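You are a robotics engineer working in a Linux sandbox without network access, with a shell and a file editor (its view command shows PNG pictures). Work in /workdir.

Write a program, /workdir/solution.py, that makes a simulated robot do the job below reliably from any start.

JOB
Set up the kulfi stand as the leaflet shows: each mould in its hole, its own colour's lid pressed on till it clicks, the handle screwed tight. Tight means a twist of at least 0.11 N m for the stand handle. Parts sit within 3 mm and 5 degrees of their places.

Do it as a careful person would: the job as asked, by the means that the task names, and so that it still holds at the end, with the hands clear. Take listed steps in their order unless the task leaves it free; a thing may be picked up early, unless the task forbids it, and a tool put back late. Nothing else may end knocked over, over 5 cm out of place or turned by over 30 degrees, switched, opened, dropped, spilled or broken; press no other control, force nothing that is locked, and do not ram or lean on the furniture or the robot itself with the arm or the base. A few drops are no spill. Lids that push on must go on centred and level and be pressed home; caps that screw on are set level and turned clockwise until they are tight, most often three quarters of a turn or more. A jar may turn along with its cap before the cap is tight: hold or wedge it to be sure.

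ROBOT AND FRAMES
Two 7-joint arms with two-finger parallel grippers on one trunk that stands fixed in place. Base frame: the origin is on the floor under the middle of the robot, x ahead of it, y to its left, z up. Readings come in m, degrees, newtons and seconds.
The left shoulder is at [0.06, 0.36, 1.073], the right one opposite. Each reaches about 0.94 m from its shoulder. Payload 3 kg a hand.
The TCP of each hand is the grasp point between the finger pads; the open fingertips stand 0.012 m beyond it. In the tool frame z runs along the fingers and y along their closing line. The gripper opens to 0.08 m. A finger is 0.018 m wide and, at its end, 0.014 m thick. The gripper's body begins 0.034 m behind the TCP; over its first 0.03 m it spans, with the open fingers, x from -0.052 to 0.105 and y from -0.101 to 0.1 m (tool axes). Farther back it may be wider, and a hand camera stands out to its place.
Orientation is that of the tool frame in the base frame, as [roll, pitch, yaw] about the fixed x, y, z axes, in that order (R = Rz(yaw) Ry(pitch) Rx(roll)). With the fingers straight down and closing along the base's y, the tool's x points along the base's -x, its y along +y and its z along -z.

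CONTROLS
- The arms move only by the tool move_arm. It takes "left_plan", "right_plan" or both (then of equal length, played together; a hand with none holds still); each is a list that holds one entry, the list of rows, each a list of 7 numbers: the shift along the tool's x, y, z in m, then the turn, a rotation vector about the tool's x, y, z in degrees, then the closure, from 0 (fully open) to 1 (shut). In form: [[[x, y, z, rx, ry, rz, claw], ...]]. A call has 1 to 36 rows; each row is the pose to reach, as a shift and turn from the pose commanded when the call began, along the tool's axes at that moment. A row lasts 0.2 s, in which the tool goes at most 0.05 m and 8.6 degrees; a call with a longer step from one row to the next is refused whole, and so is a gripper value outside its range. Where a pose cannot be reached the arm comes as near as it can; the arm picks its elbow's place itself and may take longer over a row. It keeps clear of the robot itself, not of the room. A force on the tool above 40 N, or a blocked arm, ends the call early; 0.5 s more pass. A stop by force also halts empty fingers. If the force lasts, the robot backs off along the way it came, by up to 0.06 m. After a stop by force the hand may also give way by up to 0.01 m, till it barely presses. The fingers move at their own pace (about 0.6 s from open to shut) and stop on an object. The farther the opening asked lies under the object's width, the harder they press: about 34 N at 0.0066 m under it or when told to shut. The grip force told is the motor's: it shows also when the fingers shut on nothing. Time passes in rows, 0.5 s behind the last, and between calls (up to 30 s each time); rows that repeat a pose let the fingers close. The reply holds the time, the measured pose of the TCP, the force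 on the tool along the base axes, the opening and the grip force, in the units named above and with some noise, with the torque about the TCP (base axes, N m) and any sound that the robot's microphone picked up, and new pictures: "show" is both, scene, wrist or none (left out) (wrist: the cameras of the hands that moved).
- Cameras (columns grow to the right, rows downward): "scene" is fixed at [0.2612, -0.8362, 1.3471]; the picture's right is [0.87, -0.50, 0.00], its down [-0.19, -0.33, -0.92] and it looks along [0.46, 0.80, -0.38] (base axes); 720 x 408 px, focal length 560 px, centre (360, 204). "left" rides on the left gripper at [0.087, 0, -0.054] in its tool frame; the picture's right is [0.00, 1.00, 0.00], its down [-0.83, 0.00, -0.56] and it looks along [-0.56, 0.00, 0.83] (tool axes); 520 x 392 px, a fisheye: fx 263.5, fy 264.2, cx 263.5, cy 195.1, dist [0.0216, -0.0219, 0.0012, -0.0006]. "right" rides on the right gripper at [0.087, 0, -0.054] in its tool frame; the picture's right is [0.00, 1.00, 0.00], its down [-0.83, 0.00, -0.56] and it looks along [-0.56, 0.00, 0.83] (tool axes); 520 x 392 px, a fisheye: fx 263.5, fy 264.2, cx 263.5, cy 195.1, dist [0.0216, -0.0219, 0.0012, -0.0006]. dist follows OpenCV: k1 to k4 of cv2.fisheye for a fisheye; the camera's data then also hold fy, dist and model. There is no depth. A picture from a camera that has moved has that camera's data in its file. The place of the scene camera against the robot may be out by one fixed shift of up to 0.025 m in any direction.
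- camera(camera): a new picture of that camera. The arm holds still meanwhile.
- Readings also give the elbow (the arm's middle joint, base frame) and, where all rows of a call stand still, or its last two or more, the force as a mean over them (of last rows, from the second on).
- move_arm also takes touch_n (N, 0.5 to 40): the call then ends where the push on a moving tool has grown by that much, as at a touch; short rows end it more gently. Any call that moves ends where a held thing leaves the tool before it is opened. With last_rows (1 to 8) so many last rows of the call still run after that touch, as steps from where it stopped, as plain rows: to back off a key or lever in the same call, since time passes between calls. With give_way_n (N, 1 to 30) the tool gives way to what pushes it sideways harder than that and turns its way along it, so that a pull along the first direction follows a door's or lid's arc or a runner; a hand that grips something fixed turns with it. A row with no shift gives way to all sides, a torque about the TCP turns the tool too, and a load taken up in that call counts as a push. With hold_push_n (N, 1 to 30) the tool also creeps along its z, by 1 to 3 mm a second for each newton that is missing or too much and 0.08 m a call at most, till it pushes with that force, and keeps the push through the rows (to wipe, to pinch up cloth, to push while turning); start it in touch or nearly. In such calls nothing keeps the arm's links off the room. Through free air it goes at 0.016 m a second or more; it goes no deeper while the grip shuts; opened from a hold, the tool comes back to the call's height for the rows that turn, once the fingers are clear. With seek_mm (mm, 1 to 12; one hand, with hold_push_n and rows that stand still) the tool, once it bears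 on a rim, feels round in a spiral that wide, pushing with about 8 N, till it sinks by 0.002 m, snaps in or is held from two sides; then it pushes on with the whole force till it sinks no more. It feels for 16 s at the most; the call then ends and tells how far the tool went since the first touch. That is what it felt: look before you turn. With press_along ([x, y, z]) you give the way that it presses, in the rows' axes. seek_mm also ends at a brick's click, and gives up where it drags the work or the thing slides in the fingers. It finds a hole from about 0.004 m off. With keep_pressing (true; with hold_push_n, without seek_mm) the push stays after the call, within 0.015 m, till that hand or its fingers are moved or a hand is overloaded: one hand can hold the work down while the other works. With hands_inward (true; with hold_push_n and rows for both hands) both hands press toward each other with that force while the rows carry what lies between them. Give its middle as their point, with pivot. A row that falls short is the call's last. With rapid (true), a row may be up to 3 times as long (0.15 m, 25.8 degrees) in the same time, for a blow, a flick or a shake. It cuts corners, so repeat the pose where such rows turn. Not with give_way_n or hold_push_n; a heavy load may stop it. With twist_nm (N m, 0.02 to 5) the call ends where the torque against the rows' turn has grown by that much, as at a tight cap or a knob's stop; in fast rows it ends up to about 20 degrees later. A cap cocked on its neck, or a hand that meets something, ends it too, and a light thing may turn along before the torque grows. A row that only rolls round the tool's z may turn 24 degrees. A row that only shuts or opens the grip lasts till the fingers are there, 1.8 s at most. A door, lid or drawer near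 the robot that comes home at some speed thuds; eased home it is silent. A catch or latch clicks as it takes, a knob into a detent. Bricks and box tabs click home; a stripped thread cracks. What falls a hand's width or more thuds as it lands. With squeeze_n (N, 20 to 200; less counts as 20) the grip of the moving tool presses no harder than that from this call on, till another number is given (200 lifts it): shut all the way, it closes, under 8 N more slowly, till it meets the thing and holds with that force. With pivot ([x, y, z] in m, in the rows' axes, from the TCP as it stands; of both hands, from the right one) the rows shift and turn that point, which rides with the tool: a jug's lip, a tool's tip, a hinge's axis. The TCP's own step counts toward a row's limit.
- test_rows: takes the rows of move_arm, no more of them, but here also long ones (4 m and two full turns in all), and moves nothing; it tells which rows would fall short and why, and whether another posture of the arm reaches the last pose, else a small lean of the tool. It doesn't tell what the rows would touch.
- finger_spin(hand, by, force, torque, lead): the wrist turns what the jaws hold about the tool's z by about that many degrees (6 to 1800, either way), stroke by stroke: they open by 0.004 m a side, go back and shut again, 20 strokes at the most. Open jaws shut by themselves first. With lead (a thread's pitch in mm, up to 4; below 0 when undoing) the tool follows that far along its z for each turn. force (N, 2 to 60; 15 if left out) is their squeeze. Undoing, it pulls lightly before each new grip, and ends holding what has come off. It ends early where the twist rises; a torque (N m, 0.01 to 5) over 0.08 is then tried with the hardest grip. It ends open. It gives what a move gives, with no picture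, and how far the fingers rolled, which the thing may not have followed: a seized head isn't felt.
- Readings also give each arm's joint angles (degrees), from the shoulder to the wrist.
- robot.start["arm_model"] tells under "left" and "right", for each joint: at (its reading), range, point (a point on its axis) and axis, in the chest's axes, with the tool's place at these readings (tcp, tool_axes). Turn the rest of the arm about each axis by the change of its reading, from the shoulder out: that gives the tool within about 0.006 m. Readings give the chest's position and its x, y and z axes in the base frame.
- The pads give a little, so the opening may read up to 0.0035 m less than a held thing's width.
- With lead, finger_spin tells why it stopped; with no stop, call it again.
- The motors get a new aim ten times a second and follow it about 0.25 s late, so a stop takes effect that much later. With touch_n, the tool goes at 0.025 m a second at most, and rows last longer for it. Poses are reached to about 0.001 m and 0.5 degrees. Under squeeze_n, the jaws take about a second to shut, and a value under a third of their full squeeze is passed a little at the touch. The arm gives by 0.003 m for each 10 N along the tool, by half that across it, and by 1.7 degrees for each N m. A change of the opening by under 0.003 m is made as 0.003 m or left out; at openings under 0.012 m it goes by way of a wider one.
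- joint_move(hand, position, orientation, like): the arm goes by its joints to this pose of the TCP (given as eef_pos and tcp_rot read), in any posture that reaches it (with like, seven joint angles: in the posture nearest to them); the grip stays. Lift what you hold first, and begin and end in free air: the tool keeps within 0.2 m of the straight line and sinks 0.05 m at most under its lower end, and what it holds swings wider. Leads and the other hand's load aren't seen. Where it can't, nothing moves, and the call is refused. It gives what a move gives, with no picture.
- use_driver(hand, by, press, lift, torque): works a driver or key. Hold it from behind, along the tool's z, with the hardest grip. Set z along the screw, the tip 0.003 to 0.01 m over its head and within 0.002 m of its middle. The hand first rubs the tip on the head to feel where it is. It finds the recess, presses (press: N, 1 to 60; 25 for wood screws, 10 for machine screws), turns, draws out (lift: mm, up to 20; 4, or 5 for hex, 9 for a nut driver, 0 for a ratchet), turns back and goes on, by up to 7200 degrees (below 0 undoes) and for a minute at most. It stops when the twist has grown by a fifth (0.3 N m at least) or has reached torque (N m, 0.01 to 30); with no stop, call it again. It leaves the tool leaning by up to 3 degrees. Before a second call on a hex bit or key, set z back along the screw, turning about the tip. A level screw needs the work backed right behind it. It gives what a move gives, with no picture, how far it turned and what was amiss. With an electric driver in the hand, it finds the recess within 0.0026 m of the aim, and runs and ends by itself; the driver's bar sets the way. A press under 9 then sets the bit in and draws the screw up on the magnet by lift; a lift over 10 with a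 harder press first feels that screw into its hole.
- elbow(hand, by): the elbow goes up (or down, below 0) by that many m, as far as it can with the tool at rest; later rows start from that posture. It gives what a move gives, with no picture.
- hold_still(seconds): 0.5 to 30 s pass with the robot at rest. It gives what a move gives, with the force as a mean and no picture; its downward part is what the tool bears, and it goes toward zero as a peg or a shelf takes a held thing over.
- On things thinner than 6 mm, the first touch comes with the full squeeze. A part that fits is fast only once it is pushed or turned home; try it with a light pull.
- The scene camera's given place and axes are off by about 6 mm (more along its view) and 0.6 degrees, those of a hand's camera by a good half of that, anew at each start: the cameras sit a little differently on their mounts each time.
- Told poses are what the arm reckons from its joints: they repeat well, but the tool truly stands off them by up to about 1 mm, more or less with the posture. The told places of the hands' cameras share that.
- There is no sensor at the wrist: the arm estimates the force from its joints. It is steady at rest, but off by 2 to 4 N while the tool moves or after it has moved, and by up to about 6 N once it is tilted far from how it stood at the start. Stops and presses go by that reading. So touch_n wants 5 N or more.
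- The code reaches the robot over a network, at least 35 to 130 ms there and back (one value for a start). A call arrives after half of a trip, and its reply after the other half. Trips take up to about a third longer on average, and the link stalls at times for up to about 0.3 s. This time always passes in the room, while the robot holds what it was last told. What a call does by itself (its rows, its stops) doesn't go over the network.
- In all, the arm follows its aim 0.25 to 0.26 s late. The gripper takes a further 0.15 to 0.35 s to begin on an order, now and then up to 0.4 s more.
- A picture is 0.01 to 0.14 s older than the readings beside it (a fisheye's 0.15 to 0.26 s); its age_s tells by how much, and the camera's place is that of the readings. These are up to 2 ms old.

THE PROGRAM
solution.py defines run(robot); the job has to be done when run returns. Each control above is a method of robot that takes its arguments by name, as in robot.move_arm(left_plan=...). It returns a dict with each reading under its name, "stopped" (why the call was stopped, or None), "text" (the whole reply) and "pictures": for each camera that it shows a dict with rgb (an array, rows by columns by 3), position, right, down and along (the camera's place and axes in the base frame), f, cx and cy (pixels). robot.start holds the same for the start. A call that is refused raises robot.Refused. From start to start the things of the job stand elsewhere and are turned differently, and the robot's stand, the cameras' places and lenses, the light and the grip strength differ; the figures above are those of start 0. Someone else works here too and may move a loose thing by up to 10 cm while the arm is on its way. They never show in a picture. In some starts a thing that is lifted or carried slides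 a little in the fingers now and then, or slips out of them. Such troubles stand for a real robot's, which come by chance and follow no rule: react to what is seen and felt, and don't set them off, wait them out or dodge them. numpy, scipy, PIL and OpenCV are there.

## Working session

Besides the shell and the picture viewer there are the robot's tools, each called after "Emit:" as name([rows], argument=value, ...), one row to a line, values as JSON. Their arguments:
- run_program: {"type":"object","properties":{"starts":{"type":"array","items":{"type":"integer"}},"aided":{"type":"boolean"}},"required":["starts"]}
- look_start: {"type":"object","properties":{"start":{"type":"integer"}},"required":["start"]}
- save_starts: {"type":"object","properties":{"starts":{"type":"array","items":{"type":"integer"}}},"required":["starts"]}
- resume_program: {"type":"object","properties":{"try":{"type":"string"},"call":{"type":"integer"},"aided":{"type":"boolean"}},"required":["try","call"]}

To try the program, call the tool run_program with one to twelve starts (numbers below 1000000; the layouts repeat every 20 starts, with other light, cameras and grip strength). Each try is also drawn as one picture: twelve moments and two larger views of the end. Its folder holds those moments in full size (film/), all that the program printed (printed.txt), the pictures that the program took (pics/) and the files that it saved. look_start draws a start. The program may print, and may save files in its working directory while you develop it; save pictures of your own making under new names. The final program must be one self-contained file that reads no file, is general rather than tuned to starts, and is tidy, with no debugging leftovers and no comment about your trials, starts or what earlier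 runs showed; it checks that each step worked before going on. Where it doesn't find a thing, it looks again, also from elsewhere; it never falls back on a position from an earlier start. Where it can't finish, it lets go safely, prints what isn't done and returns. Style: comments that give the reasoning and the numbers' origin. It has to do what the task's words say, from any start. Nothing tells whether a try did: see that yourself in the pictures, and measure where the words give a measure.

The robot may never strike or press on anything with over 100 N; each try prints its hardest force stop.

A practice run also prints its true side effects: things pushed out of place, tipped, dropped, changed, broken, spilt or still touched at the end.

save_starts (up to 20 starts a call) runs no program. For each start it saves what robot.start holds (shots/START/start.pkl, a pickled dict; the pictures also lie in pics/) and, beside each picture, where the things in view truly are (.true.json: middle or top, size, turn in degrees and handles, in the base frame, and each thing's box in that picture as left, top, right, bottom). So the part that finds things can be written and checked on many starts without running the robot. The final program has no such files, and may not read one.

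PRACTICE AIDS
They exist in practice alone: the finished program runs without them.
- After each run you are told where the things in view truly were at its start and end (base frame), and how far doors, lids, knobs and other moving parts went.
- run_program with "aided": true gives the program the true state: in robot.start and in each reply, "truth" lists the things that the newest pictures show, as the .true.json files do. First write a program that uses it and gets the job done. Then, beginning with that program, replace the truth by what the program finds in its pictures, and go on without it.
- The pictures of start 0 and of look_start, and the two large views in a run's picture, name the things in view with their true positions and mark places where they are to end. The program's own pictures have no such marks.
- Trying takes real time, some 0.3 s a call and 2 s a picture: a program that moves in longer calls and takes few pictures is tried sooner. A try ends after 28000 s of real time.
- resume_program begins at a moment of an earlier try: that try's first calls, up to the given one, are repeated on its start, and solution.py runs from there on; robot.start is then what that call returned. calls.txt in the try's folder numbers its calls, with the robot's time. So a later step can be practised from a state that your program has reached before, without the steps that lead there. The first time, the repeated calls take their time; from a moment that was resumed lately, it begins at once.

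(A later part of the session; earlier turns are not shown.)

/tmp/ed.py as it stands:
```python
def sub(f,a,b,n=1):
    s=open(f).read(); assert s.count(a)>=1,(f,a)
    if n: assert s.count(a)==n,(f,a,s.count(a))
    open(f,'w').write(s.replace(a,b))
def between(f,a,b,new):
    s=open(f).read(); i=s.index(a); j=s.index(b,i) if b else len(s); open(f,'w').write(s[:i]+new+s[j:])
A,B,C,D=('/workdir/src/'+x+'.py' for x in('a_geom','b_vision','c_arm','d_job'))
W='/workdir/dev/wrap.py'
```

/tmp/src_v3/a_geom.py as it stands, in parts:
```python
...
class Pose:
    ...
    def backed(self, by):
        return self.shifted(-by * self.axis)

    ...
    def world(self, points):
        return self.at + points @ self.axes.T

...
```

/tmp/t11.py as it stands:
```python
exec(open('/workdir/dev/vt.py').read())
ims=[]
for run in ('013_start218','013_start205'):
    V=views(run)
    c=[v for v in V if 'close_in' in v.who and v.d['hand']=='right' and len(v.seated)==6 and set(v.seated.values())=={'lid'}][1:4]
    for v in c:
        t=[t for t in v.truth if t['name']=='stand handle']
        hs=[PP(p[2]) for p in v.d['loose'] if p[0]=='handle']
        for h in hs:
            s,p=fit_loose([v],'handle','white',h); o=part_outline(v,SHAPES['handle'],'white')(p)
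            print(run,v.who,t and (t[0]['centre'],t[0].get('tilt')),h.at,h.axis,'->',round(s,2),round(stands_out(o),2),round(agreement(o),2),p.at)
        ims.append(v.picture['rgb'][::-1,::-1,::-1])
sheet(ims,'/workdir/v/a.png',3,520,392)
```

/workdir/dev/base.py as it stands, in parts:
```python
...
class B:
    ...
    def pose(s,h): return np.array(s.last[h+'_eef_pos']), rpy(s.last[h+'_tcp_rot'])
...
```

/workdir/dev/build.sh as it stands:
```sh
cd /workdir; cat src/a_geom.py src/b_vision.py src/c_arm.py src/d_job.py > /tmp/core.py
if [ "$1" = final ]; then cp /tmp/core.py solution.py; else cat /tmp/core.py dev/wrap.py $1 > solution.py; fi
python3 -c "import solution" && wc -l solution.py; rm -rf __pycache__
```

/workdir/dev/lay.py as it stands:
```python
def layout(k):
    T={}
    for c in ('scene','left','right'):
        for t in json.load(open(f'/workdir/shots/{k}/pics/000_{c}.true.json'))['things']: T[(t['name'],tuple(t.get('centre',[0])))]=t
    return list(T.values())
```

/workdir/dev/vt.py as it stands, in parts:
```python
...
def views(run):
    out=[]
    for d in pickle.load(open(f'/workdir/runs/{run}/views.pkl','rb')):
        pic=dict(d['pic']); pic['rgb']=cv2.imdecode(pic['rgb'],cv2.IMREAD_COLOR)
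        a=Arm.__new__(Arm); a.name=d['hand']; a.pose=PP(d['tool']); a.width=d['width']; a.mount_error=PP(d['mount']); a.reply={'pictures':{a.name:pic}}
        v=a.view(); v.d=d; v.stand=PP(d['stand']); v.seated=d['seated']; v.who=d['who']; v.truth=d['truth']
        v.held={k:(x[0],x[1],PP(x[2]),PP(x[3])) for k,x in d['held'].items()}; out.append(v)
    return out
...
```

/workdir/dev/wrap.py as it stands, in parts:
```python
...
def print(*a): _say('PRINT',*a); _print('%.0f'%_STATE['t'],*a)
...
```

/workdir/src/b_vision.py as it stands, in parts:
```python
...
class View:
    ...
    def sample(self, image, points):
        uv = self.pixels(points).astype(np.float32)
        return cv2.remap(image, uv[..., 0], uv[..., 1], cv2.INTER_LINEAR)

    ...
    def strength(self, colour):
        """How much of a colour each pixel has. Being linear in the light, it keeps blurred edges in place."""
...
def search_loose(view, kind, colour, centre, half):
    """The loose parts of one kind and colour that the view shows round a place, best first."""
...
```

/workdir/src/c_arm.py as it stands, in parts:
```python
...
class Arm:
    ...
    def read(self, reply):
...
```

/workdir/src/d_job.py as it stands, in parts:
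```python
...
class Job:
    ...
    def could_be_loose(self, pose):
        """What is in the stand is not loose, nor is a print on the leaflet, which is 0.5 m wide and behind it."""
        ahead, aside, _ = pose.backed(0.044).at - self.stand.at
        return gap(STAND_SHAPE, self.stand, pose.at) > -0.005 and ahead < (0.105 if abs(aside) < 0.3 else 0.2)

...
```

View /workdir/v/a.png

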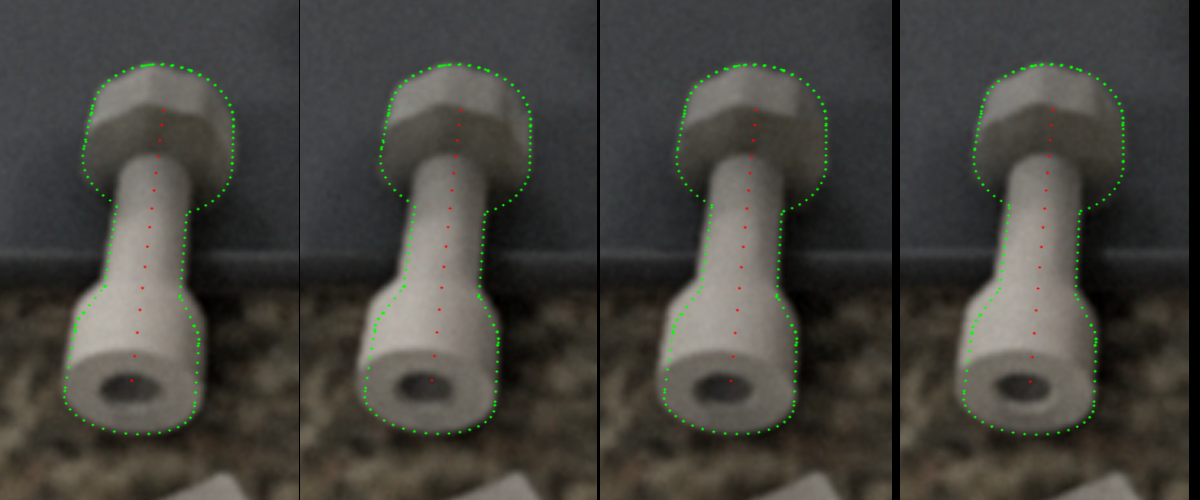

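```bash
cd /workdir; cat > /tmp/e2.py <<'E'
exec(open('/tmp/ed.py').read())
between(B,"    stem = views[0].sample","def search_loose",'''    line = pose.world(np.linspace(0, -0.058, 15)[None, :, None] * Z)
    knob_white, *stem_white = views[0].sample(views[0].strength(colour), line)[0]
    return min(score, edges) * (min(stem_white) > 0.35 * knob_white), pose


''')
E
python3 /tmp/e2.py; python3 /tmp/t11.py; cat > /tmp/t13.py <<'E'
exec(open('/workdir/dev/vt.py').read())
import multiprocessing as mp, os
def one(run):
    V=views(run); out=[]
    for v in V:
        v.calibrated=True
        if 'survey' in v.who:
            J=Job.__new__(Job); J.stand=v.stand
            hs=[h for h in search_loose(v,'handle','white',v.tool.at,0.28) if J.could_be_loose(h)]
            t=[np.array(t['centre']) for t in v.truth if t['name']=='stand handle']
            out.append(v.d['hand'][0]+':'+','.join(('T' if t and np.linalg.norm(h.backed(.0375).at-t[0])<.012 else 'F')+('u' if h.upright else 'l') for h in hs))
    return run,out
if __name__=='__main__':
    with mp.Pool(2) as p:
        for r in p.imap(one,[os.path.basename(r) for r in sorted(glob.glob('/workdir/runs/01[23]_*'))]): print(r[0],*r[1])
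E
time python3 /tmp/t13.py
```

```text
013_start218 _pk/pick/close_in ([0.624, -0.497, 0.88], 91) [ 0.63 -0.46  0.88] [-0.01  1.    0.09] -> 0.75 0.75 0.76 [ 0.63 -0.46  0.88]
013_start218 _pk/pick/close_in ([0.624, -0.497, 0.88], 91) [ 0.63 -0.46  0.88] [-0.02  1.    0.09] -> 0.55 0.55 0.69 [ 0.63 -0.46  0.88]
013_start205 _pk/pick/close_in ([0.786, -0.504, 0.874], 85) [ 0.82 -0.5   0.88] [0.96 0.26 0.09] -> 0.95 0.96 0.95 [ 0.82 -0.49  0.88]
013_start205 _pk/pick/close_in ([0.786, -0.504, 0.874], 85) [ 0.82 -0.5   0.88] [0.96 0.26 0.09] -> 0.94 0.94 0.99 [ 0.82 -0.5   0.88]
013_start205 _pk/pick/close_in ([0.786, -0.504, 0.874], 85) [ 0.82 -0.49  0.88] [0.96 0.26 0.09] -> 0.97 0.97 0.97 [ 0.82 -0.5   0.88]
012_start103 l: r:Tu,Fl l: r:Tu
012_start104 l: r:Tu l: r:Tu
012_start106 l: r:Tu l: r:Tu
012_start109 l: r:Tu l: r:Tu
012_start110 l: r:Tu l: r:Tu
012_start111 l: r:Tu l: r:Tu
012_start113 l: r:Tu l: r:Tu
012_start115 l: r:Tu l: r:Tu
012_start117 l: r:Tu l: r:Tu
012_start118 l: r:Tu l: r:Tu
012_start119 l: r:Tu l: r:Tu
012_start127 l: r:Tu l: r:Tu
013_start200 l: r:Tu l: r:Tu l: r:Tu l: r:Tu
013_start205 l: r:Tu l: r:Tu l: r:Tu l: r:Tu l: r:Tl l: r:Tl l: r:Tl l: r:Tl
013_start207 l: r:Tu l: r:Tu l: r:Tu l: r:Tu l: r:Tu
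013_start213 l: r:Tu l: r:Tu l: r:Tu l: r:Tu l: r: l: r: l: r:Tl l: r:
013_start216 l: r:Tu l: r:Tu l: r:Tu l: r:Tl
013_start218 l: r:Tu l: r:Tu l: r:Tu l: r:Tu l: r:Tl l: r:Tl l: r:Tl l: r:Tl
real	0m24.323s
user	0m43.555s
sys	0m0.771s
```

```bash
cd /workdir; sh dev/build.sh; grep -c INJECT solution.py
```

```text
1455 solution.py
0
```

Emit:
run_program(starts=[300,301,302,303,304,305,306,307,308,309,310,311], aided=false)

```text
start 300: the program ran to its end; ended at 647 s after 307 calls; force stops 0; side effects: none; picture: runs/014_start300/film.png
truly, at the start (base frame, m): kulfi stand middle [0.744, -0.002, 0.907], turned -90.0 degrees; green kulfi mould middle [0.782, 0.31, 0.882], turned -88.0 degrees; orange kulfi mould middle [0.782, 0.23, 0.882], turned -88.0 degrees; pink kulfi mould middle [0.782, 0.15, 0.882], turned -88.0 degrees; green kulfi mould middle [0.772, -0.273, 0.882], turned -87.0 degrees; orange kulfi mould middle [0.773, -0.353, 0.882], turned -87.0 degrees; pink kulfi mould middle [0.772, -0.193, 0.882], turned -87.0 degrees; green mould lid middle [0.678, 0.15, 0.873], turned 180.0 degrees; orange mould lid middle [0.678, 0.31, 0.873], turned -180.0 degrees; pink mould lid middle [0.678, 0.23, 0.873], turned 180.0 degrees; green mould lid middle [0.668, -0.274, 0.873], turned -180.0 degrees; orange mould lid middle [0.668, -0.354, 0.873], turned -180.0 degrees; pink mould lid middle [0.668, -0.194, 0.873], turned -180.0 degrees; stand handle middle [0.764, -0.475, 0.902], turned -178.0 degrees; kitchen scale tare button middle [0.664, 0.425, 0.879], slid to -0.0 (shut 0.0, open 0.002); blue tray middle [0.74, 0.23, 0.866], turned -90.0 degrees
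truly, at the end (base frame, m): kulfi stand middle [0.738, -0.001, 0.907], turned -90.0 degrees; green kulfi mould middle [0.738, -0.06, 0.916], turned 129.0 degrees; orange kulfi mould middle [0.79, -0.031, 0.916], turned 155.0 degrees; pink kulfi mould middle [0.686, -0.03, 0.916], turned 112.0 degrees; green kulfi mould middle [0.739, 0.06, 0.916], turned 91.0 degrees; orange kulfi mould middle [0.687, 0.029, 0.916], turned 54.0 degrees; pink kulfi mould middle [0.79, 0.03, 0.916], turned 79.0 degrees; green mould lid middle [0.739, 0.06, 0.955], turned -165.0 degrees; orange mould lid middle [0.687, 0.029, 0.955], turned 59.0 degrees; pink mould lid middle [0.79, 0.03, 0.955], turned 129.0 degrees; green mould lid middle [0.738, -0.06, 0.955], turned -165.0 degrees; orange mould lid middle [0.79, -0.031, 0.955], turned -125.0 degrees; pink mould lid middle [0.686, -0.03, 0.955], turned 134.0 degrees; stand handle middle [0.738, -0.001, 0.98], turned -133.0 degrees; grey tray middle [0.73, -0.274, 0.866], turned -90.0 degrees; blue tray middle [0.74, 0.223, 0.866], turned -91.0 degrees
truly, parts that move: kitchen scale tare button slides from 0 (shut) to 2 (open) mm: -0 at the start, -0 to -0 on the way, -0 at the end
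190 Setback: the hands met at the handover.
647 The kulfi stand is set up.

start 301: the program ran to its end; ended at 638 s after 309 calls; force stops 0; side effects: none; picture: runs/014_start301/film.png
truly, at the start (base frame, m): kulfi stand middle [0.741, 0.087, 0.907], turned -82.0 degrees; green kulfi mould middle [0.783, 0.41, 0.882], turned -88.0 degrees; orange kulfi mould middle [0.783, 0.33, 0.882], turned -88.0 degrees; pink kulfi mould middle [0.783, 0.25, 0.882], turned -88.0 degrees; green kulfi mould middle [0.782, -0.17, 0.882], turned -88.0 degrees; orange kulfi mould middle [0.782, -0.25, 0.882], turned -88.0 degrees; pink kulfi mould middle [0.782, -0.09, 0.882], turned -88.0 degrees; green mould lid middle [0.678, 0.25, 0.873], turned 180.0 degrees; orange mould lid middle [0.678, 0.41, 0.873], turned 180.0 degrees; pink mould lid middle [0.678, 0.33, 0.873], turned 180.0 degrees; green mould lid middle [0.678, -0.17, 0.873], turned 180.0 degrees; orange mould lid middle [0.678, -0.25, 0.873], turned 180.0 degrees; pink mould lid middle [0.678, -0.09, 0.873], turned 180.0 degrees; stand handle middle [0.714, -0.354, 0.902], turned -153.0 degrees; grey tray middle [0.74, -0.17, 0.866], turned -90.0 degrees; handle holder middle [0.714, -0.354, 0.869], turned -63.0 degrees
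truly, at the end (base frame, m): kulfi stand middle [0.742, 0.086, 0.907], turned -86.0 degrees; green kulfi mould middle [0.745, 0.027, 0.916], turned 131.0 degrees; orange kulfi mould middle [0.689, 0.113, 0.916], turned 152.0 degrees; pink kulfi mould middle [0.692, 0.053, 0.916], turned 121.0 degrees; green kulfi mould middle [0.738, 0.146, 0.916], turned 95.0 degrees; orange kulfi mould middle [0.795, 0.06, 0.916], turned 59.0 degrees; pink kulfi mould middle [0.791, 0.12, 0.916], turned 81.0 degrees; green mould lid middle [0.738, 0.146, 0.955], turned -167.0 degrees; orange mould lid middle [0.795, 0.06, 0.955], turned 92.0 degrees; pink mould lid middle [0.791, 0.12, 0.955], turned 123.0 degrees; green mould lid middle [0.745, 0.027, 0.955], turned -173.0 degrees; orange mould lid middle [0.689, 0.113, 0.955], turned -127.0 degrees; pink mould lid middle [0.692, 0.053, 0.955], turned 126.0 degrees; stand handle middle [0.742, 0.086, 0.98], turned -135.0 degrees; grey tray middle [0.739, -0.173, 0.866], turned -90.0 degrees; kitchen scale tare button middle [0.664, 0.525, 0.879], slid to -0.0 (shut 0.0, open 0.002)
truly, parts that move: kitchen scale tare button slides from 0 (shut) to 2 (open) mm: -0 at the start, -0 to -0 on the way, -0 at the end
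422 Setback: the right hand missed the orange lid.
638 The kulfi stand is set up.

start 302: the program ran to its end; ended at 633 s after 295 calls; force stops 0; side effects: none; picture: runs/014_start302/film.png
truly, at the start (base frame, m): kulfi stand middle [0.62, -0.008, 0.907], turned -86.0 degrees; green kulfi mould middle [0.683, 0.31, 0.882], turned -88.0 degrees; orange kulfi mould middle [0.683, 0.23, 0.882], turned -88.0 degrees; pink kulfi mould middle [0.683, 0.15, 0.882], turned -88.0 degrees; green kulfi mould middle [0.676, -0.263, 0.882], turned -89.0 degrees; orange kulfi mould middle [0.673, -0.342, 0.882], turned -89.0 degrees; pink kulfi mould middle [0.679, -0.183, 0.882], turned -89.0 degrees; green mould lid middle [0.578, 0.15, 0.873], turned 180.0 degrees; orange mould lid middle [0.578, 0.31, 0.873], turned 180.0 degrees; pink mould lid middle [0.578, 0.23, 0.873], turned 180.0 degrees; green mould lid middle [0.571, -0.259, 0.873], turned 178.0 degrees; orange mould lid middle [0.569, -0.339, 0.873], turned 178.0 degrees; pink mould lid middle [0.574, -0.179, 0.873], turned 178.0 degrees; stand handle middle [0.65, -0.441, 0.902], turned -179.0 degrees; grey tray middle [0.633, -0.261, 0.866], turned -92.0 degrees; blue tray middle [0.64, 0.23, 0.866], turned -90.0 degrees
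truly, at the end (base frame, m): kulfi stand middle [0.622, -0.006, 0.907], turned -91.0 degrees; green kulfi mould middle [0.621, -0.066, 0.916], turned 128.0 degrees; orange kulfi mould middle [0.674, -0.036, 0.916], turned 162.0 degrees; pink kulfi mould middle [0.569, -0.036, 0.916], turned 110.0 degrees; green kulfi mould middle [0.622, 0.054, 0.916], turned 92.0 degrees; orange kulfi mould middle [0.57, 0.024, 0.916], turned 51.0 degrees; pink kulfi mould middle [0.674, 0.024, 0.916], turned 101.0 degrees; green mould lid middle [0.622, 0.054, 0.955], turned -157.0 degrees; orange mould lid middle [0.57, 0.024, 0.955], turned 71.0 degrees; pink mould lid middle [0.674, 0.024, 0.955], turned 131.0 degrees; green mould lid middle [0.621, -0.066, 0.955], turned -165.0 degrees; orange mould lid middle [0.674, -0.036, 0.955], turned -116.0 degrees; pink mould lid middle [0.569, -0.036, 0.955], turned 104.0 degrees; stand handle middle [0.622, -0.006, 0.98], turned -153.0 degrees; kitchen scale tare button middle [0.564, 0.425, 0.879], slid to -0.0 (shut 0.0, open 0.002); grey tray middle [0.633, -0.261, 0.866], turned -92.0 degrees
truly, parts that move: kitchen scale tare button slides from 0 (shut) to 2 (open) mm: -0 at the start, -0 to -0 on the way, -0 at the end
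633 The kulfi stand is set up.

start 303: the program ran to its end; ended at 615 s after 299 calls; force stops 0; side effects: none; picture: runs/014_start303/film.png
truly, at the start (base frame, m): kulfi stand middle [0.682, -0.05, 0.907], turned -90.0 degrees; green kulfi mould middle [0.732, 0.26, 0.882], turned -88.0 degrees; orange kulfi mould middle [0.732, 0.18, 0.882], turned -88.0 degrees; pink kulfi mould middle [0.732, 0.1, 0.882], turned -88.0 degrees; green kulfi mould middle [0.732, -0.32, 0.882], turned -88.0 degrees; orange kulfi mould middle [0.732, -0.4, 0.882], turned -88.0 degrees; pink kulfi mould middle [0.732, -0.24, 0.882], turned -88.0 degrees; green mould lid middle [0.628, 0.1, 0.873], turned 180.0 degrees; orange mould lid middle [0.628, 0.26, 0.873], turned -180.0 degrees; pink mould lid middle [0.628, 0.18, 0.873], turned 180.0 degrees; green mould lid middle [0.628, -0.32, 0.873], turned 180.0 degrees; orange mould lid middle [0.628, -0.4, 0.873], turned 180.0 degrees; pink mould lid middle [0.628, -0.24, 0.873], turned -180.0 degrees; stand handle middle [0.685, -0.527, 0.902], turned 164.0 degrees; blue tray middle [0.69, 0.18, 0.866], turned -90.0 degrees; kitchen scale tare button middle [0.614, 0.375, 0.879], slid to -0.0 (shut 0.0, open 0.002)
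truly, at the end (base frame, m): kulfi stand middle [0.684, -0.051, 0.907], turned -93.0 degrees; green kulfi mould middle [0.681, -0.111, 0.916], turned 125.0 degrees; orange kulfi mould middle [0.735, -0.083, 0.916], turned 153.0 degrees; pink kulfi mould middle [0.737, -0.023, 0.916], turned 127.0 degrees; green kulfi mould middle [0.687, 0.009, 0.916], turned 88.0 degrees; orange kulfi mould middle [0.633, -0.018, 0.916], turned 54.0 degrees; pink kulfi mould middle [0.631, -0.078, 0.916], turned 65.0 degrees; green mould lid middle [0.687, 0.009, 0.955], turned -166.0 degrees; orange mould lid middle [0.633, -0.018, 0.955], turned 74.0 degrees; pink mould lid middle [0.631, -0.078, 0.955], turned 135.0 degrees; green mould lid middle [0.681, -0.111, 0.955], turned -165.0 degrees; orange mould lid middle [0.735, -0.083, 0.955], turned -131.0 degrees; pink mould lid middle [0.737, -0.023, 0.955], turned 114.0 degrees; stand handle middle [0.684, -0.051, 0.98], turned -172.0 degrees; kitchen scale tare button middle [0.614, 0.375, 0.879], slid to -0.0 (shut 0.0, open 0.002); grey tray middle [0.69, -0.32, 0.866], turned -90.0 degrees
truly, parts that move: kitchen scale tare button slides from 0 (shut) to 2 (open) mm: -0 at the start, -0 to -0 on the way, -0 at the end
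615 The kulfi stand is set up.

start 304: the program ran to its end; ended at 608 s after 302 calls; force stops 0; side effects: none; picture: runs/014_start304/film.png
truly, at the start (base frame, m): kulfi stand middle [0.69, 0.033, 0.907], turned -96.0 degrees; green kulfi mould middle [0.722, 0.363, 0.882], turned -89.0 degrees; orange kulfi mould middle [0.72, 0.283, 0.882], turned -89.0 degrees; pink kulfi mould middle [0.717, 0.203, 0.882], turned -89.0 degrees; green kulfi mould middle [0.729, -0.209, 0.882], turned -86.0 degrees; orange kulfi mould middle [0.731, -0.289, 0.882], turned -86.0 degrees; pink kulfi mould middle [0.728, -0.129, 0.882], turned -86.0 degrees; green mould lid middle [0.613, 0.206, 0.873], turned 178.0 degrees; orange mould lid middle [0.618, 0.366, 0.873], turned 178.0 degrees; pink mould lid middle [0.615, 0.286, 0.873], turned 178.0 degrees; green mould lid middle [0.625, -0.211, 0.873], turned -179.0 degrees; orange mould lid middle [0.626, -0.291, 0.873], turned -179.0 degrees; pink mould lid middle [0.623, -0.131, 0.873], turned -179.0 degrees; stand handle middle [0.688, -0.403, 0.902], turned 162.0 degrees; grey tray middle [0.687, -0.21, 0.866], turned -89.0 degrees; handle holder middle [0.688, -0.403, 0.869], turned -108.0 degrees
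truly, at the end (base frame, m): kulfi stand middle [0.692, 0.033, 0.907], turned -101.0 degrees; green kulfi mould middle [0.68, -0.027, 0.916], turned 131.0 degrees; orange kulfi mould middle [0.737, -0.005, 0.916], turned 154.0 degrees; pink kulfi mould middle [0.635, 0.013, 0.916], turned 83.0 degrees; green kulfi mould middle [0.704, 0.092, 0.916], turned 63.0 degrees; orange kulfi mould middle [0.647, 0.071, 0.916], turned 34.0 degrees; pink kulfi mould middle [0.749, 0.052, 0.916], turned 55.0 degrees; green mould lid middle [0.704, 0.092, 0.955], turned 160.0 degrees; orange mould lid middle [0.647, 0.071, 0.955], turned -154.0 degrees; pink mould lid middle [0.749, 0.052, 0.955], turned 90.0 degrees; green mould lid middle [0.68, -0.027, 0.955], turned -178.0 degrees; orange mould lid middle [0.737, -0.005, 0.955], turned -129.0 degrees; pink mould lid middle [0.635, 0.013, 0.955], turned -120.0 degrees; stand handle middle [0.692, 0.033, 0.98], turned -170.0 degrees; blue tray middle [0.678, 0.282, 0.866], turned -92.0 degrees; kitchen scale tare button middle [0.614, 0.475, 0.879], slid to -0.0 (shut 0.0, open 0.002)
truly, parts that move: kitchen scale tare button slides from 0 (shut) to 2 (open) mm: -0 at the start, -0 to -0 on the way, -0 at the end
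608 The kulfi stand is set up.

start 305: the program ran to its end; ended at 605 s after 294 calls; force stops 0; side effects: none; picture: runs/014_start305/film.png
truly, at the start (base frame, m): kulfi stand middle [0.624, 0.044, 0.907], turned -90.0 degrees; green kulfi mould middle [0.683, 0.36, 0.882], turned -88.0 degrees; orange kulfi mould middle [0.683, 0.28, 0.882], turned -88.0 degrees; pink kulfi mould middle [0.683, 0.2, 0.882], turned -88.0 degrees; green kulfi mould middle [0.682, -0.22, 0.882], turned -88.0 degrees; orange kulfi mould middle [0.682, -0.3, 0.882], turned -88.0 degrees; pink kulfi mould middle [0.682, -0.14, 0.882], turned -88.0 degrees; green mould lid middle [0.578, 0.2, 0.873], turned 180.0 degrees; orange mould lid middle [0.578, 0.36, 0.873], turned 180.0 degrees; pink mould lid middle [0.578, 0.28, 0.873], turned 180.0 degrees; green mould lid middle [0.578, -0.22, 0.873], turned 180.0 degrees; orange mould lid middle [0.578, -0.3, 0.873], turned 180.0 degrees; pink mould lid middle [0.578, -0.14, 0.873], turned 180.0 degrees; stand handle middle [0.64, -0.432, 0.902], turned -145.0 degrees; grey tray middle [0.64, -0.22, 0.866], turned -90.0 degrees; blue tray middle [0.64, 0.28, 0.866], turned -90.0 degrees
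truly, at the end (base frame, m): kulfi stand middle [0.623, 0.043, 0.907], turned -95.0 degrees; green kulfi mould middle [0.618, -0.016, 0.916], turned 130.0 degrees; orange kulfi mould middle [0.574, 0.078, 0.916], turned 143.0 degrees; pink kulfi mould middle [0.568, 0.018, 0.916], turned 111.0 degrees; green kulfi mould middle [0.629, 0.102, 0.916], turned 84.0 degrees; orange kulfi mould middle [0.671, 0.008, 0.916], turned 54.0 degrees; pink kulfi mould middle [0.677, 0.068, 0.916], turned 76.0 degrees; green mould lid middle [0.629, 0.102, 0.955], turned -153.0 degrees; orange mould lid middle [0.671, 0.008, 0.955], turned 64.0 degrees; pink mould lid middle [0.677, 0.068, 0.955], turned 124.0 degrees; green mould lid middle [0.618, -0.016, 0.955], turned -171.0 degrees; orange mould lid middle [0.574, 0.078, 0.955], turned -123.0 degrees; pink mould lid middle [0.568, 0.018, 0.955], turned -96.0 degrees; stand handle middle [0.623, 0.043, 0.98], turned -101.0 degrees; kitchen scale tare button middle [0.564, 0.475, 0.879], slid to -0.0 (shut 0.0, open 0.002); grey tray middle [0.64, -0.22, 0.866], turned -90.0 degrees
truly, parts that move: kitchen scale tare button slides from 0 (shut) to 2 (open) mm: -0 at the start, -0 to -0 on the way, -0 at the end
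605 The kulfi stand is set up.

start 306: the program ran to its end; ended at 614 s after 282 calls; force stops 0; side effects: none; picture: runs/014_start306/film.png
truly, at the start (base frame, m): kulfi stand middle [0.681, -0.074, 0.907], turned -86.0 degrees; green kulfi mould middle [0.731, 0.247, 0.882], turned -89.0 degrees; orange kulfi mould middle [0.73, 0.167, 0.882], turned -89.0 degrees; pink kulfi mould middle [0.728, 0.087, 0.882], turned -89.0 degrees; green kulfi mould middle [0.725, -0.318, 0.882], turned -91.0 degrees; orange kulfi mould middle [0.72, -0.398, 0.882], turned -91.0 degrees; pink kulfi mould middle [0.729, -0.238, 0.882], turned -91.0 degrees; green mould lid middle [0.624, 0.089, 0.873], turned 179.0 degrees; orange mould lid middle [0.627, 0.249, 0.873], turned 179.0 degrees; pink mould lid middle [0.625, 0.169, 0.873], turned 179.0 degrees; green mould lid middle [0.62, -0.312, 0.873], turned 177.0 degrees; orange mould lid middle [0.616, -0.392, 0.873], turned 177.0 degrees; pink mould lid middle [0.625, -0.232, 0.873], turned 177.0 degrees; stand handle middle [0.696, -0.498, 0.902], turned 170.0 degrees; kitchen scale tare button middle [0.614, 0.375, 0.879], slid to -0.0 (shut 0.0, open 0.002); blue tray middle [0.687, 0.168, 0.866], turned -91.0 degrees
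truly, at the end (base frame, m): kulfi stand middle [0.68, -0.075, 0.907], turned -87.0 degrees; green kulfi mould middle [0.683, -0.135, 0.916], turned 126.0 degrees; orange kulfi mould middle [0.734, -0.101, 0.916], turned 160.0 degrees; pink kulfi mould middle [0.73, -0.042, 0.916], turned 123.0 degrees; green kulfi mould middle [0.677, -0.015, 0.916], turned 95.0 degrees; orange kulfi mould middle [0.627, -0.049, 0.916], turned 56.0 degrees; pink kulfi mould middle [0.63, -0.108, 0.916], turned 67.0 degrees; green mould lid middle [0.677, -0.015, 0.955], turned -162.0 degrees; orange mould lid middle [0.627, -0.049, 0.955], turned 81.0 degrees; pink mould lid middle [0.63, -0.108, 0.955], turned 139.0 degrees; green mould lid middle [0.683, -0.135, 0.955], turned -163.0 degrees; orange mould lid middle [0.734, -0.101, 0.955], turned -129.0 degrees; pink mould lid middle [0.73, -0.042, 0.955], turned 106.0 degrees; stand handle middle [0.68, -0.075, 0.98], turned -165.0 degrees; grey tray middle [0.682, -0.315, 0.866], turned -93.0 degrees; blue tray middle [0.687, 0.168, 0.866], turned -91.0 degrees
truly, parts that move: kitchen scale tare button slides from 0 (shut) to 2 (open) mm: -0 at the start, -0 to -0 on the way, -0 at the end
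614 The kulfi stand is set up.

start 307: the program ran to its end; ended at 600 s after 292 calls; force stops 0; side effects: none; picture: runs/014_start307/film.png
truly, at the start (base frame, m): kulfi stand middle [0.745, 0.03, 0.907], turned -90.0 degrees; green kulfi mould middle [0.768, 0.354, 0.882], turned -85.0 degrees; orange kulfi mould middle [0.772, 0.274, 0.882], turned -85.0 degrees; pink kulfi mould middle [0.776, 0.194, 0.882], turned -85.0 degrees; green kulfi mould middle [0.77, -0.207, 0.882], turned -88.0 degrees; orange kulfi mould middle [0.769, -0.287, 0.882], turned -88.0 degrees; pink kulfi mould middle [0.771, -0.127, 0.882], turned -88.0 degrees; green mould lid middle [0.672, 0.188, 0.873], turned -177.0 degrees; orange mould lid middle [0.664, 0.348, 0.873], turned -177.0 degrees; pink mould lid middle [0.668, 0.268, 0.873], turned -177.0 degrees; green mould lid middle [0.665, -0.205, 0.873], turned 179.0 degrees; orange mould lid middle [0.664, -0.285, 0.873], turned 179.0 degrees; pink mould lid middle [0.666, -0.125, 0.873], turned 179.0 degrees; stand handle middle [0.719, -0.377, 0.902], turned 179.0 degrees; grey tray middle [0.727, -0.206, 0.866], turned -91.0 degrees; handle holder middle [0.719, -0.377, 0.869], turned -91.0 degrees
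truly, at the end (base frame, m): kulfi stand middle [0.744, 0.03, 0.907], turned -88.0 degrees; green kulfi mould middle [0.745, -0.029, 0.916], turned 133.0 degrees; orange kulfi mould middle [0.69, 0.059, 0.916], turned 153.0 degrees; pink kulfi mould middle [0.692, -0.002, 0.916], turned 113.0 degrees; green kulfi mould middle [0.741, 0.091, 0.916], turned 91.0 degrees; orange kulfi mould middle [0.796, 0.002, 0.916], turned 61.0 degrees; pink kulfi mould middle [0.794, 0.061, 0.916], turned 89.0 degrees; green mould lid middle [0.741, 0.091, 0.955], turned -167.0 degrees; orange mould lid middle [0.796, 0.002, 0.955], turned 149.0 degrees; pink mould lid middle [0.794, 0.061, 0.955], turned 148.0 degrees; green mould lid middle [0.745, -0.029, 0.955], turned -164.0 degrees; orange mould lid middle [0.69, 0.059, 0.955], turned -129.0 degrees; pink mould lid middle [0.692, -0.002, 0.955], turned 117.0 degrees; stand handle middle [0.744, 0.03, 0.98], turned -161.0 degrees; grey tray middle [0.727, -0.206, 0.866], turned -91.0 degrees; blue tray middle [0.73, 0.271, 0.866], turned -87.0 degrees
truly, parts that move: kitchen scale tare button slides from 0 (shut) to 2 (open) mm: -0 at the start, -0 to -0 on the way, -0 at the end
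600 The kulfi stand is set up.

start 308: the program ran to its end; ended at 581 s after 280 calls; force stops 0; side effects: none; picture: runs/014_start308/film.png
truly, at the start (base frame, m): kulfi stand middle [0.695, 0.03, 0.907], turned -90.0 degrees; green kulfi mould middle [0.718, 0.353, 0.882], turned -88.0 degrees; orange kulfi mould middle [0.718, 0.273, 0.882], turned -88.0 degrees; pink kulfi mould middle [0.718, 0.193, 0.882], turned -88.0 degrees; green kulfi mould middle [0.722, -0.205, 0.882], turned -88.0 degrees; orange kulfi mould middle [0.721, -0.285, 0.882], turned -88.0 degrees; pink kulfi mould middle [0.722, -0.125, 0.882], turned -88.0 degrees; green mould lid middle [0.614, 0.193, 0.873], turned 180.0 degrees; orange mould lid middle [0.614, 0.353, 0.873], turned 180.0 degrees; pink mould lid middle [0.614, 0.273, 0.873], turned 180.0 degrees; green mould lid middle [0.617, -0.203, 0.873], turned 179.0 degrees; orange mould lid middle [0.616, -0.283, 0.873], turned 179.0 degrees; pink mould lid middle [0.618, -0.123, 0.873], turned 179.0 degrees; stand handle middle [0.717, -0.414, 0.902], turned -149.0 degrees; grey tray middle [0.679, -0.204, 0.866], turned -91.0 degrees; kulfi stand leaflet middle [0.905, 0.03, 0.993], turned -90.0 degrees
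truly, at the end (base frame, m): kulfi stand middle [0.695, 0.029, 0.907], turned -92.0 degrees; green kulfi mould middle [0.692, -0.031, 0.916], turned 129.0 degrees; orange kulfi mould middle [0.746, -0.003, 0.916], turned 153.0 degrees; pink kulfi mould middle [0.643, 0.001, 0.916], turned 130.0 degrees; green kulfi mould middle [0.697, 0.088, 0.916], turned 79.0 degrees; orange kulfi mould middle [0.645, 0.06, 0.916], turned 54.0 degrees; pink kulfi mould middle [0.748, 0.057, 0.916], turned 86.0 degrees; green mould lid middle [0.697, 0.088, 0.955], turned 168.0 degrees; orange mould lid middle [0.645, 0.06, 0.955], turned -131.0 degrees; pink mould lid middle [0.748, 0.057, 0.955], turned 129.0 degrees; green mould lid middle [0.692, -0.031, 0.955], turned -166.0 degrees; orange mould lid middle [0.746, -0.003, 0.955], turned -131.0 degrees; pink mould lid middle [0.643, 0.001, 0.955], turned 118.0 degrees; stand handle middle [0.695, 0.029, 0.98], turned -117.0 degrees; blue tray middle [0.676, 0.27, 0.866], turned -90.0 degrees; grey tray middle [0.679, -0.204, 0.866], turned -91.0 degrees
truly, parts that move: kitchen scale tare button slides from 0 (shut) to 2 (open) mm: -0 at the start, -0 to -0 on the way, -0 at the end
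581 The kulfi stand is set up.

start 309: the program ran to its end; ended at 610 s after 296 calls; force stops 0; side effects: none; picture: runs/014_start309/film.png
truly, at the start (base frame, m): kulfi stand middle [0.627, -0.005, 0.907], turned -88.0 degrees; green kulfi mould middle [0.675, 0.316, 0.882], turned -86.0 degrees; orange kulfi mould middle [0.677, 0.236, 0.882], turned -86.0 degrees; pink kulfi mould middle [0.679, 0.157, 0.882], turned -86.0 degrees; green kulfi mould middle [0.674, -0.257, 0.882], turned -90.0 degrees; orange kulfi mould middle [0.67, -0.337, 0.882], turned -90.0 degrees; pink kulfi mould middle [0.678, -0.177, 0.882], turned -90.0 degrees; green mould lid middle [0.574, 0.154, 0.873], turned -179.0 degrees; orange mould lid middle [0.571, 0.314, 0.873], turned -179.0 degrees; pink mould lid middle [0.573, 0.234, 0.873], turned -179.0 degrees; green mould lid middle [0.57, -0.252, 0.873], turned 177.0 degrees; orange mould lid middle [0.566, -0.332, 0.873], turned 177.0 degrees; pink mould lid middle [0.574, -0.172, 0.873], turned 177.0 degrees; stand handle middle [0.667, -0.472, 0.902], turned -164.0 degrees; blue tray middle [0.635, 0.236, 0.866], turned -89.0 degrees; grey tray middle [0.632, -0.255, 0.866], turned -93.0 degrees
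truly, at the end (base frame, m): kulfi stand middle [0.628, -0.005, 0.907], turned -87.0 degrees; green kulfi mould middle [0.63, -0.064, 0.916], turned 139.0 degrees; orange kulfi mould middle [0.68, -0.032, 0.916], turned 162.0 degrees; pink kulfi mould middle [0.577, -0.038, 0.916], turned 116.0 degrees; green kulfi mould middle [0.624, 0.055, 0.916], turned 91.0 degrees; orange kulfi mould middle [0.574, 0.023, 0.916], turned 57.0 degrees; pink kulfi mould middle [0.677, 0.028, 0.916], turned 78.0 degrees; green mould lid middle [0.624, 0.055, 0.955], turned -157.0 degrees; orange mould lid middle [0.574, 0.023, 0.955], turned 78.0 degrees; pink mould lid middle [0.677, 0.028, 0.955], turned 133.0 degrees; green mould lid middle [0.63, -0.064, 0.955], turned 179.0 degrees; orange mould lid middle [0.68, -0.032, 0.955], turned -126.0 degrees; pink mould lid middle [0.577, -0.038, 0.955], turned 109.0 degrees; stand handle middle [0.628, -0.005, 0.98], turned -133.0 degrees; grey tray middle [0.632, -0.255, 0.866], turned -93.0 degrees; blue tray middle [0.635, 0.236, 0.866], turned -89.0 degrees
truly, parts that move: kitchen scale tare button slides from 0 (shut) to 2 (open) mm: -0 at the start, -0 to -0 on the way, -0 at the end
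610 The kulfi stand is set up.

start 310: the program ran to its end; ended at 659 s after 314 calls; force stops 0; side effects: none; picture: runs/014_start310/film.png
truly, at the start (base frame, m): kulfi stand middle [0.682, -0.085, 0.907], turned -96.0 degrees; green kulfi mould middle [0.733, 0.26, 0.882], turned -88.0 degrees; orange kulfi mould middle [0.733, 0.18, 0.882], turned -88.0 degrees; pink kulfi mould middle [0.733, 0.1, 0.882], turned -88.0 degrees; green kulfi mould middle [0.723, -0.329, 0.882], turned -87.0 degrees; orange kulfi mould middle [0.724, -0.409, 0.882], turned -87.0 degrees; pink kulfi mould middle [0.722, -0.249, 0.882], turned -87.0 degrees; green mould lid middle [0.628, 0.1, 0.873], turned 180.0 degrees; orange mould lid middle [0.628, 0.26, 0.873], turned 180.0 degrees; pink mould lid middle [0.628, 0.18, 0.873], turned 180.0 degrees; green mould lid middle [0.619, -0.33, 0.873], turned -179.0 degrees; orange mould lid middle [0.62, -0.41, 0.873], turned -179.0 degrees; pink mould lid middle [0.617, -0.25, 0.873], turned -179.0 degrees; stand handle middle [0.718, -0.514, 0.902], turned 169.0 degrees; kitchen scale tare button middle [0.614, 0.375, 0.879], slid to -0.0 (shut 0.0, open 0.002); blue tray middle [0.69, 0.18, 0.866], turned -90.0 degrees
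truly, at the end (base frame, m): kulfi stand middle [0.686, -0.082, 0.907], turned -99.0 degrees; green kulfi mould middle [0.676, -0.14, 0.916], turned 124.0 degrees; orange kulfi mould middle [0.732, -0.119, 0.916], turned 146.0 degrees; pink kulfi mould middle [0.742, -0.061, 0.916], turned 127.0 degrees; green kulfi mould middle [0.696, -0.023, 0.916], turned 84.0 degrees; orange kulfi mould middle [0.639, -0.046, 0.916], turned 38.0 degrees; pink kulfi mould middle [0.63, -0.103, 0.916], turned 62.0 degrees; green mould lid middle [0.696, -0.023, 0.955], turned 179.0 degrees; orange mould lid middle [0.639, -0.046, 0.955], turned 67.0 degrees; pink mould lid middle [0.63, -0.103, 0.955], turned 127.0 degrees; green mould lid middle [0.676, -0.14, 0.955], turned -170.0 degrees; orange mould lid middle [0.732, -0.119, 0.955], turned -137.0 degrees; pink mould lid middle [0.742, -0.061, 0.955], turned 126.0 degrees; stand handle middle [0.686, -0.082, 0.98], turned -169.0 degrees; grey tray middle [0.68, -0.327, 0.866], turned -89.0 degrees; blue tray middle [0.69, 0.18, 0.866], turned -90.0 degrees
truly, parts that move: kitchen scale tare button slides from 0 (shut) to 2 (open) mm: -0 at the start, -0 to -0 on the way, -0 at the end
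324 Setback: the right hand missed the pink lid.
659 The kulfi stand is set up.

start 311: the program ran to its end; ended at 637 s after 309 calls; force stops 0; side effects: none; picture: runs/014_start311/film.png
truly, at the start (base frame, m): kulfi stand middle [0.679, -0.062, 0.907], turned -83.0 degrees; green kulfi mould middle [0.716, 0.267, 0.882], turned -86.0 degrees; orange kulfi mould middle [0.718, 0.187, 0.882], turned -86.0 degrees; pink kulfi mould middle [0.719, 0.107, 0.882], turned -86.0 degrees; green kulfi mould middle [0.732, -0.32, 0.882], turned -88.0 degrees; orange kulfi mould middle [0.732, -0.4, 0.882], turned -88.0 degrees; pink kulfi mould middle [0.732, -0.24, 0.882], turned -88.0 degrees; green mould lid middle [0.615, 0.105, 0.873], turned -179.0 degrees; orange mould lid middle [0.612, 0.265, 0.873], turned -179.0 degrees; pink mould lid middle [0.613, 0.185, 0.873], turned -179.0 degrees; green mould lid middle [0.628, -0.32, 0.873], turned 180.0 degrees; orange mould lid middle [0.628, -0.4, 0.873], turned 180.0 degrees; pink mould lid middle [0.628, -0.24, 0.873], turned 180.0 degrees; stand handle middle [0.666, -0.522, 0.902], turned -148.0 degrees; kitchen scale tare button middle [0.614, 0.375, 0.879], slid to -0.0 (shut 0.0, open 0.002); blue tray middle [0.675, 0.186, 0.866], turned -89.0 degrees
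truly, at the end (base frame, m): kulfi stand middle [0.679, -0.064, 0.907], turned -85.0 degrees; green kulfi mould middle [0.684, -0.123, 0.916], turned 127.0 degrees; orange kulfi mould middle [0.734, -0.089, 0.916], turned 159.0 degrees; pink kulfi mould middle [0.728, -0.03, 0.916], turned 130.0 degrees; green kulfi mould middle [0.673, -0.005, 0.916], turned 94.0 degrees; orange kulfi mould middle [0.624, -0.04, 0.916], turned 60.0 degrees; pink kulfi mould middle [0.63, -0.099, 0.916], turned 66.0 degrees; green mould lid middle [0.673, -0.005, 0.955], turned -169.0 degrees; orange mould lid middle [0.624, -0.04, 0.955], turned 94.0 degrees; pink mould lid middle [0.63, -0.099, 0.955], turned 162.0 degrees; green mould lid middle [0.684, -0.123, 0.955], turned -160.0 degrees; orange mould lid middle [0.734, -0.089, 0.955], turned -122.0 degrees; pink mould lid middle [0.728, -0.03, 0.955], turned 121.0 degrees; stand handle middle [0.679, -0.064, 0.98], turned -124.0 degrees; blue tray middle [0.675, 0.186, 0.866], turned -89.0 degrees; grey tray middle [0.689, -0.323, 0.866], turned -90.0 degrees
truly, parts that move: kitchen scale tare button slides from 0 (shut) to 2 (open) mm: -0 at the start, -0 to -0 on the way, -0 at the end
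344 Setback: the right hand missed the orange lid.
637 The kulfi stand is set up.
```

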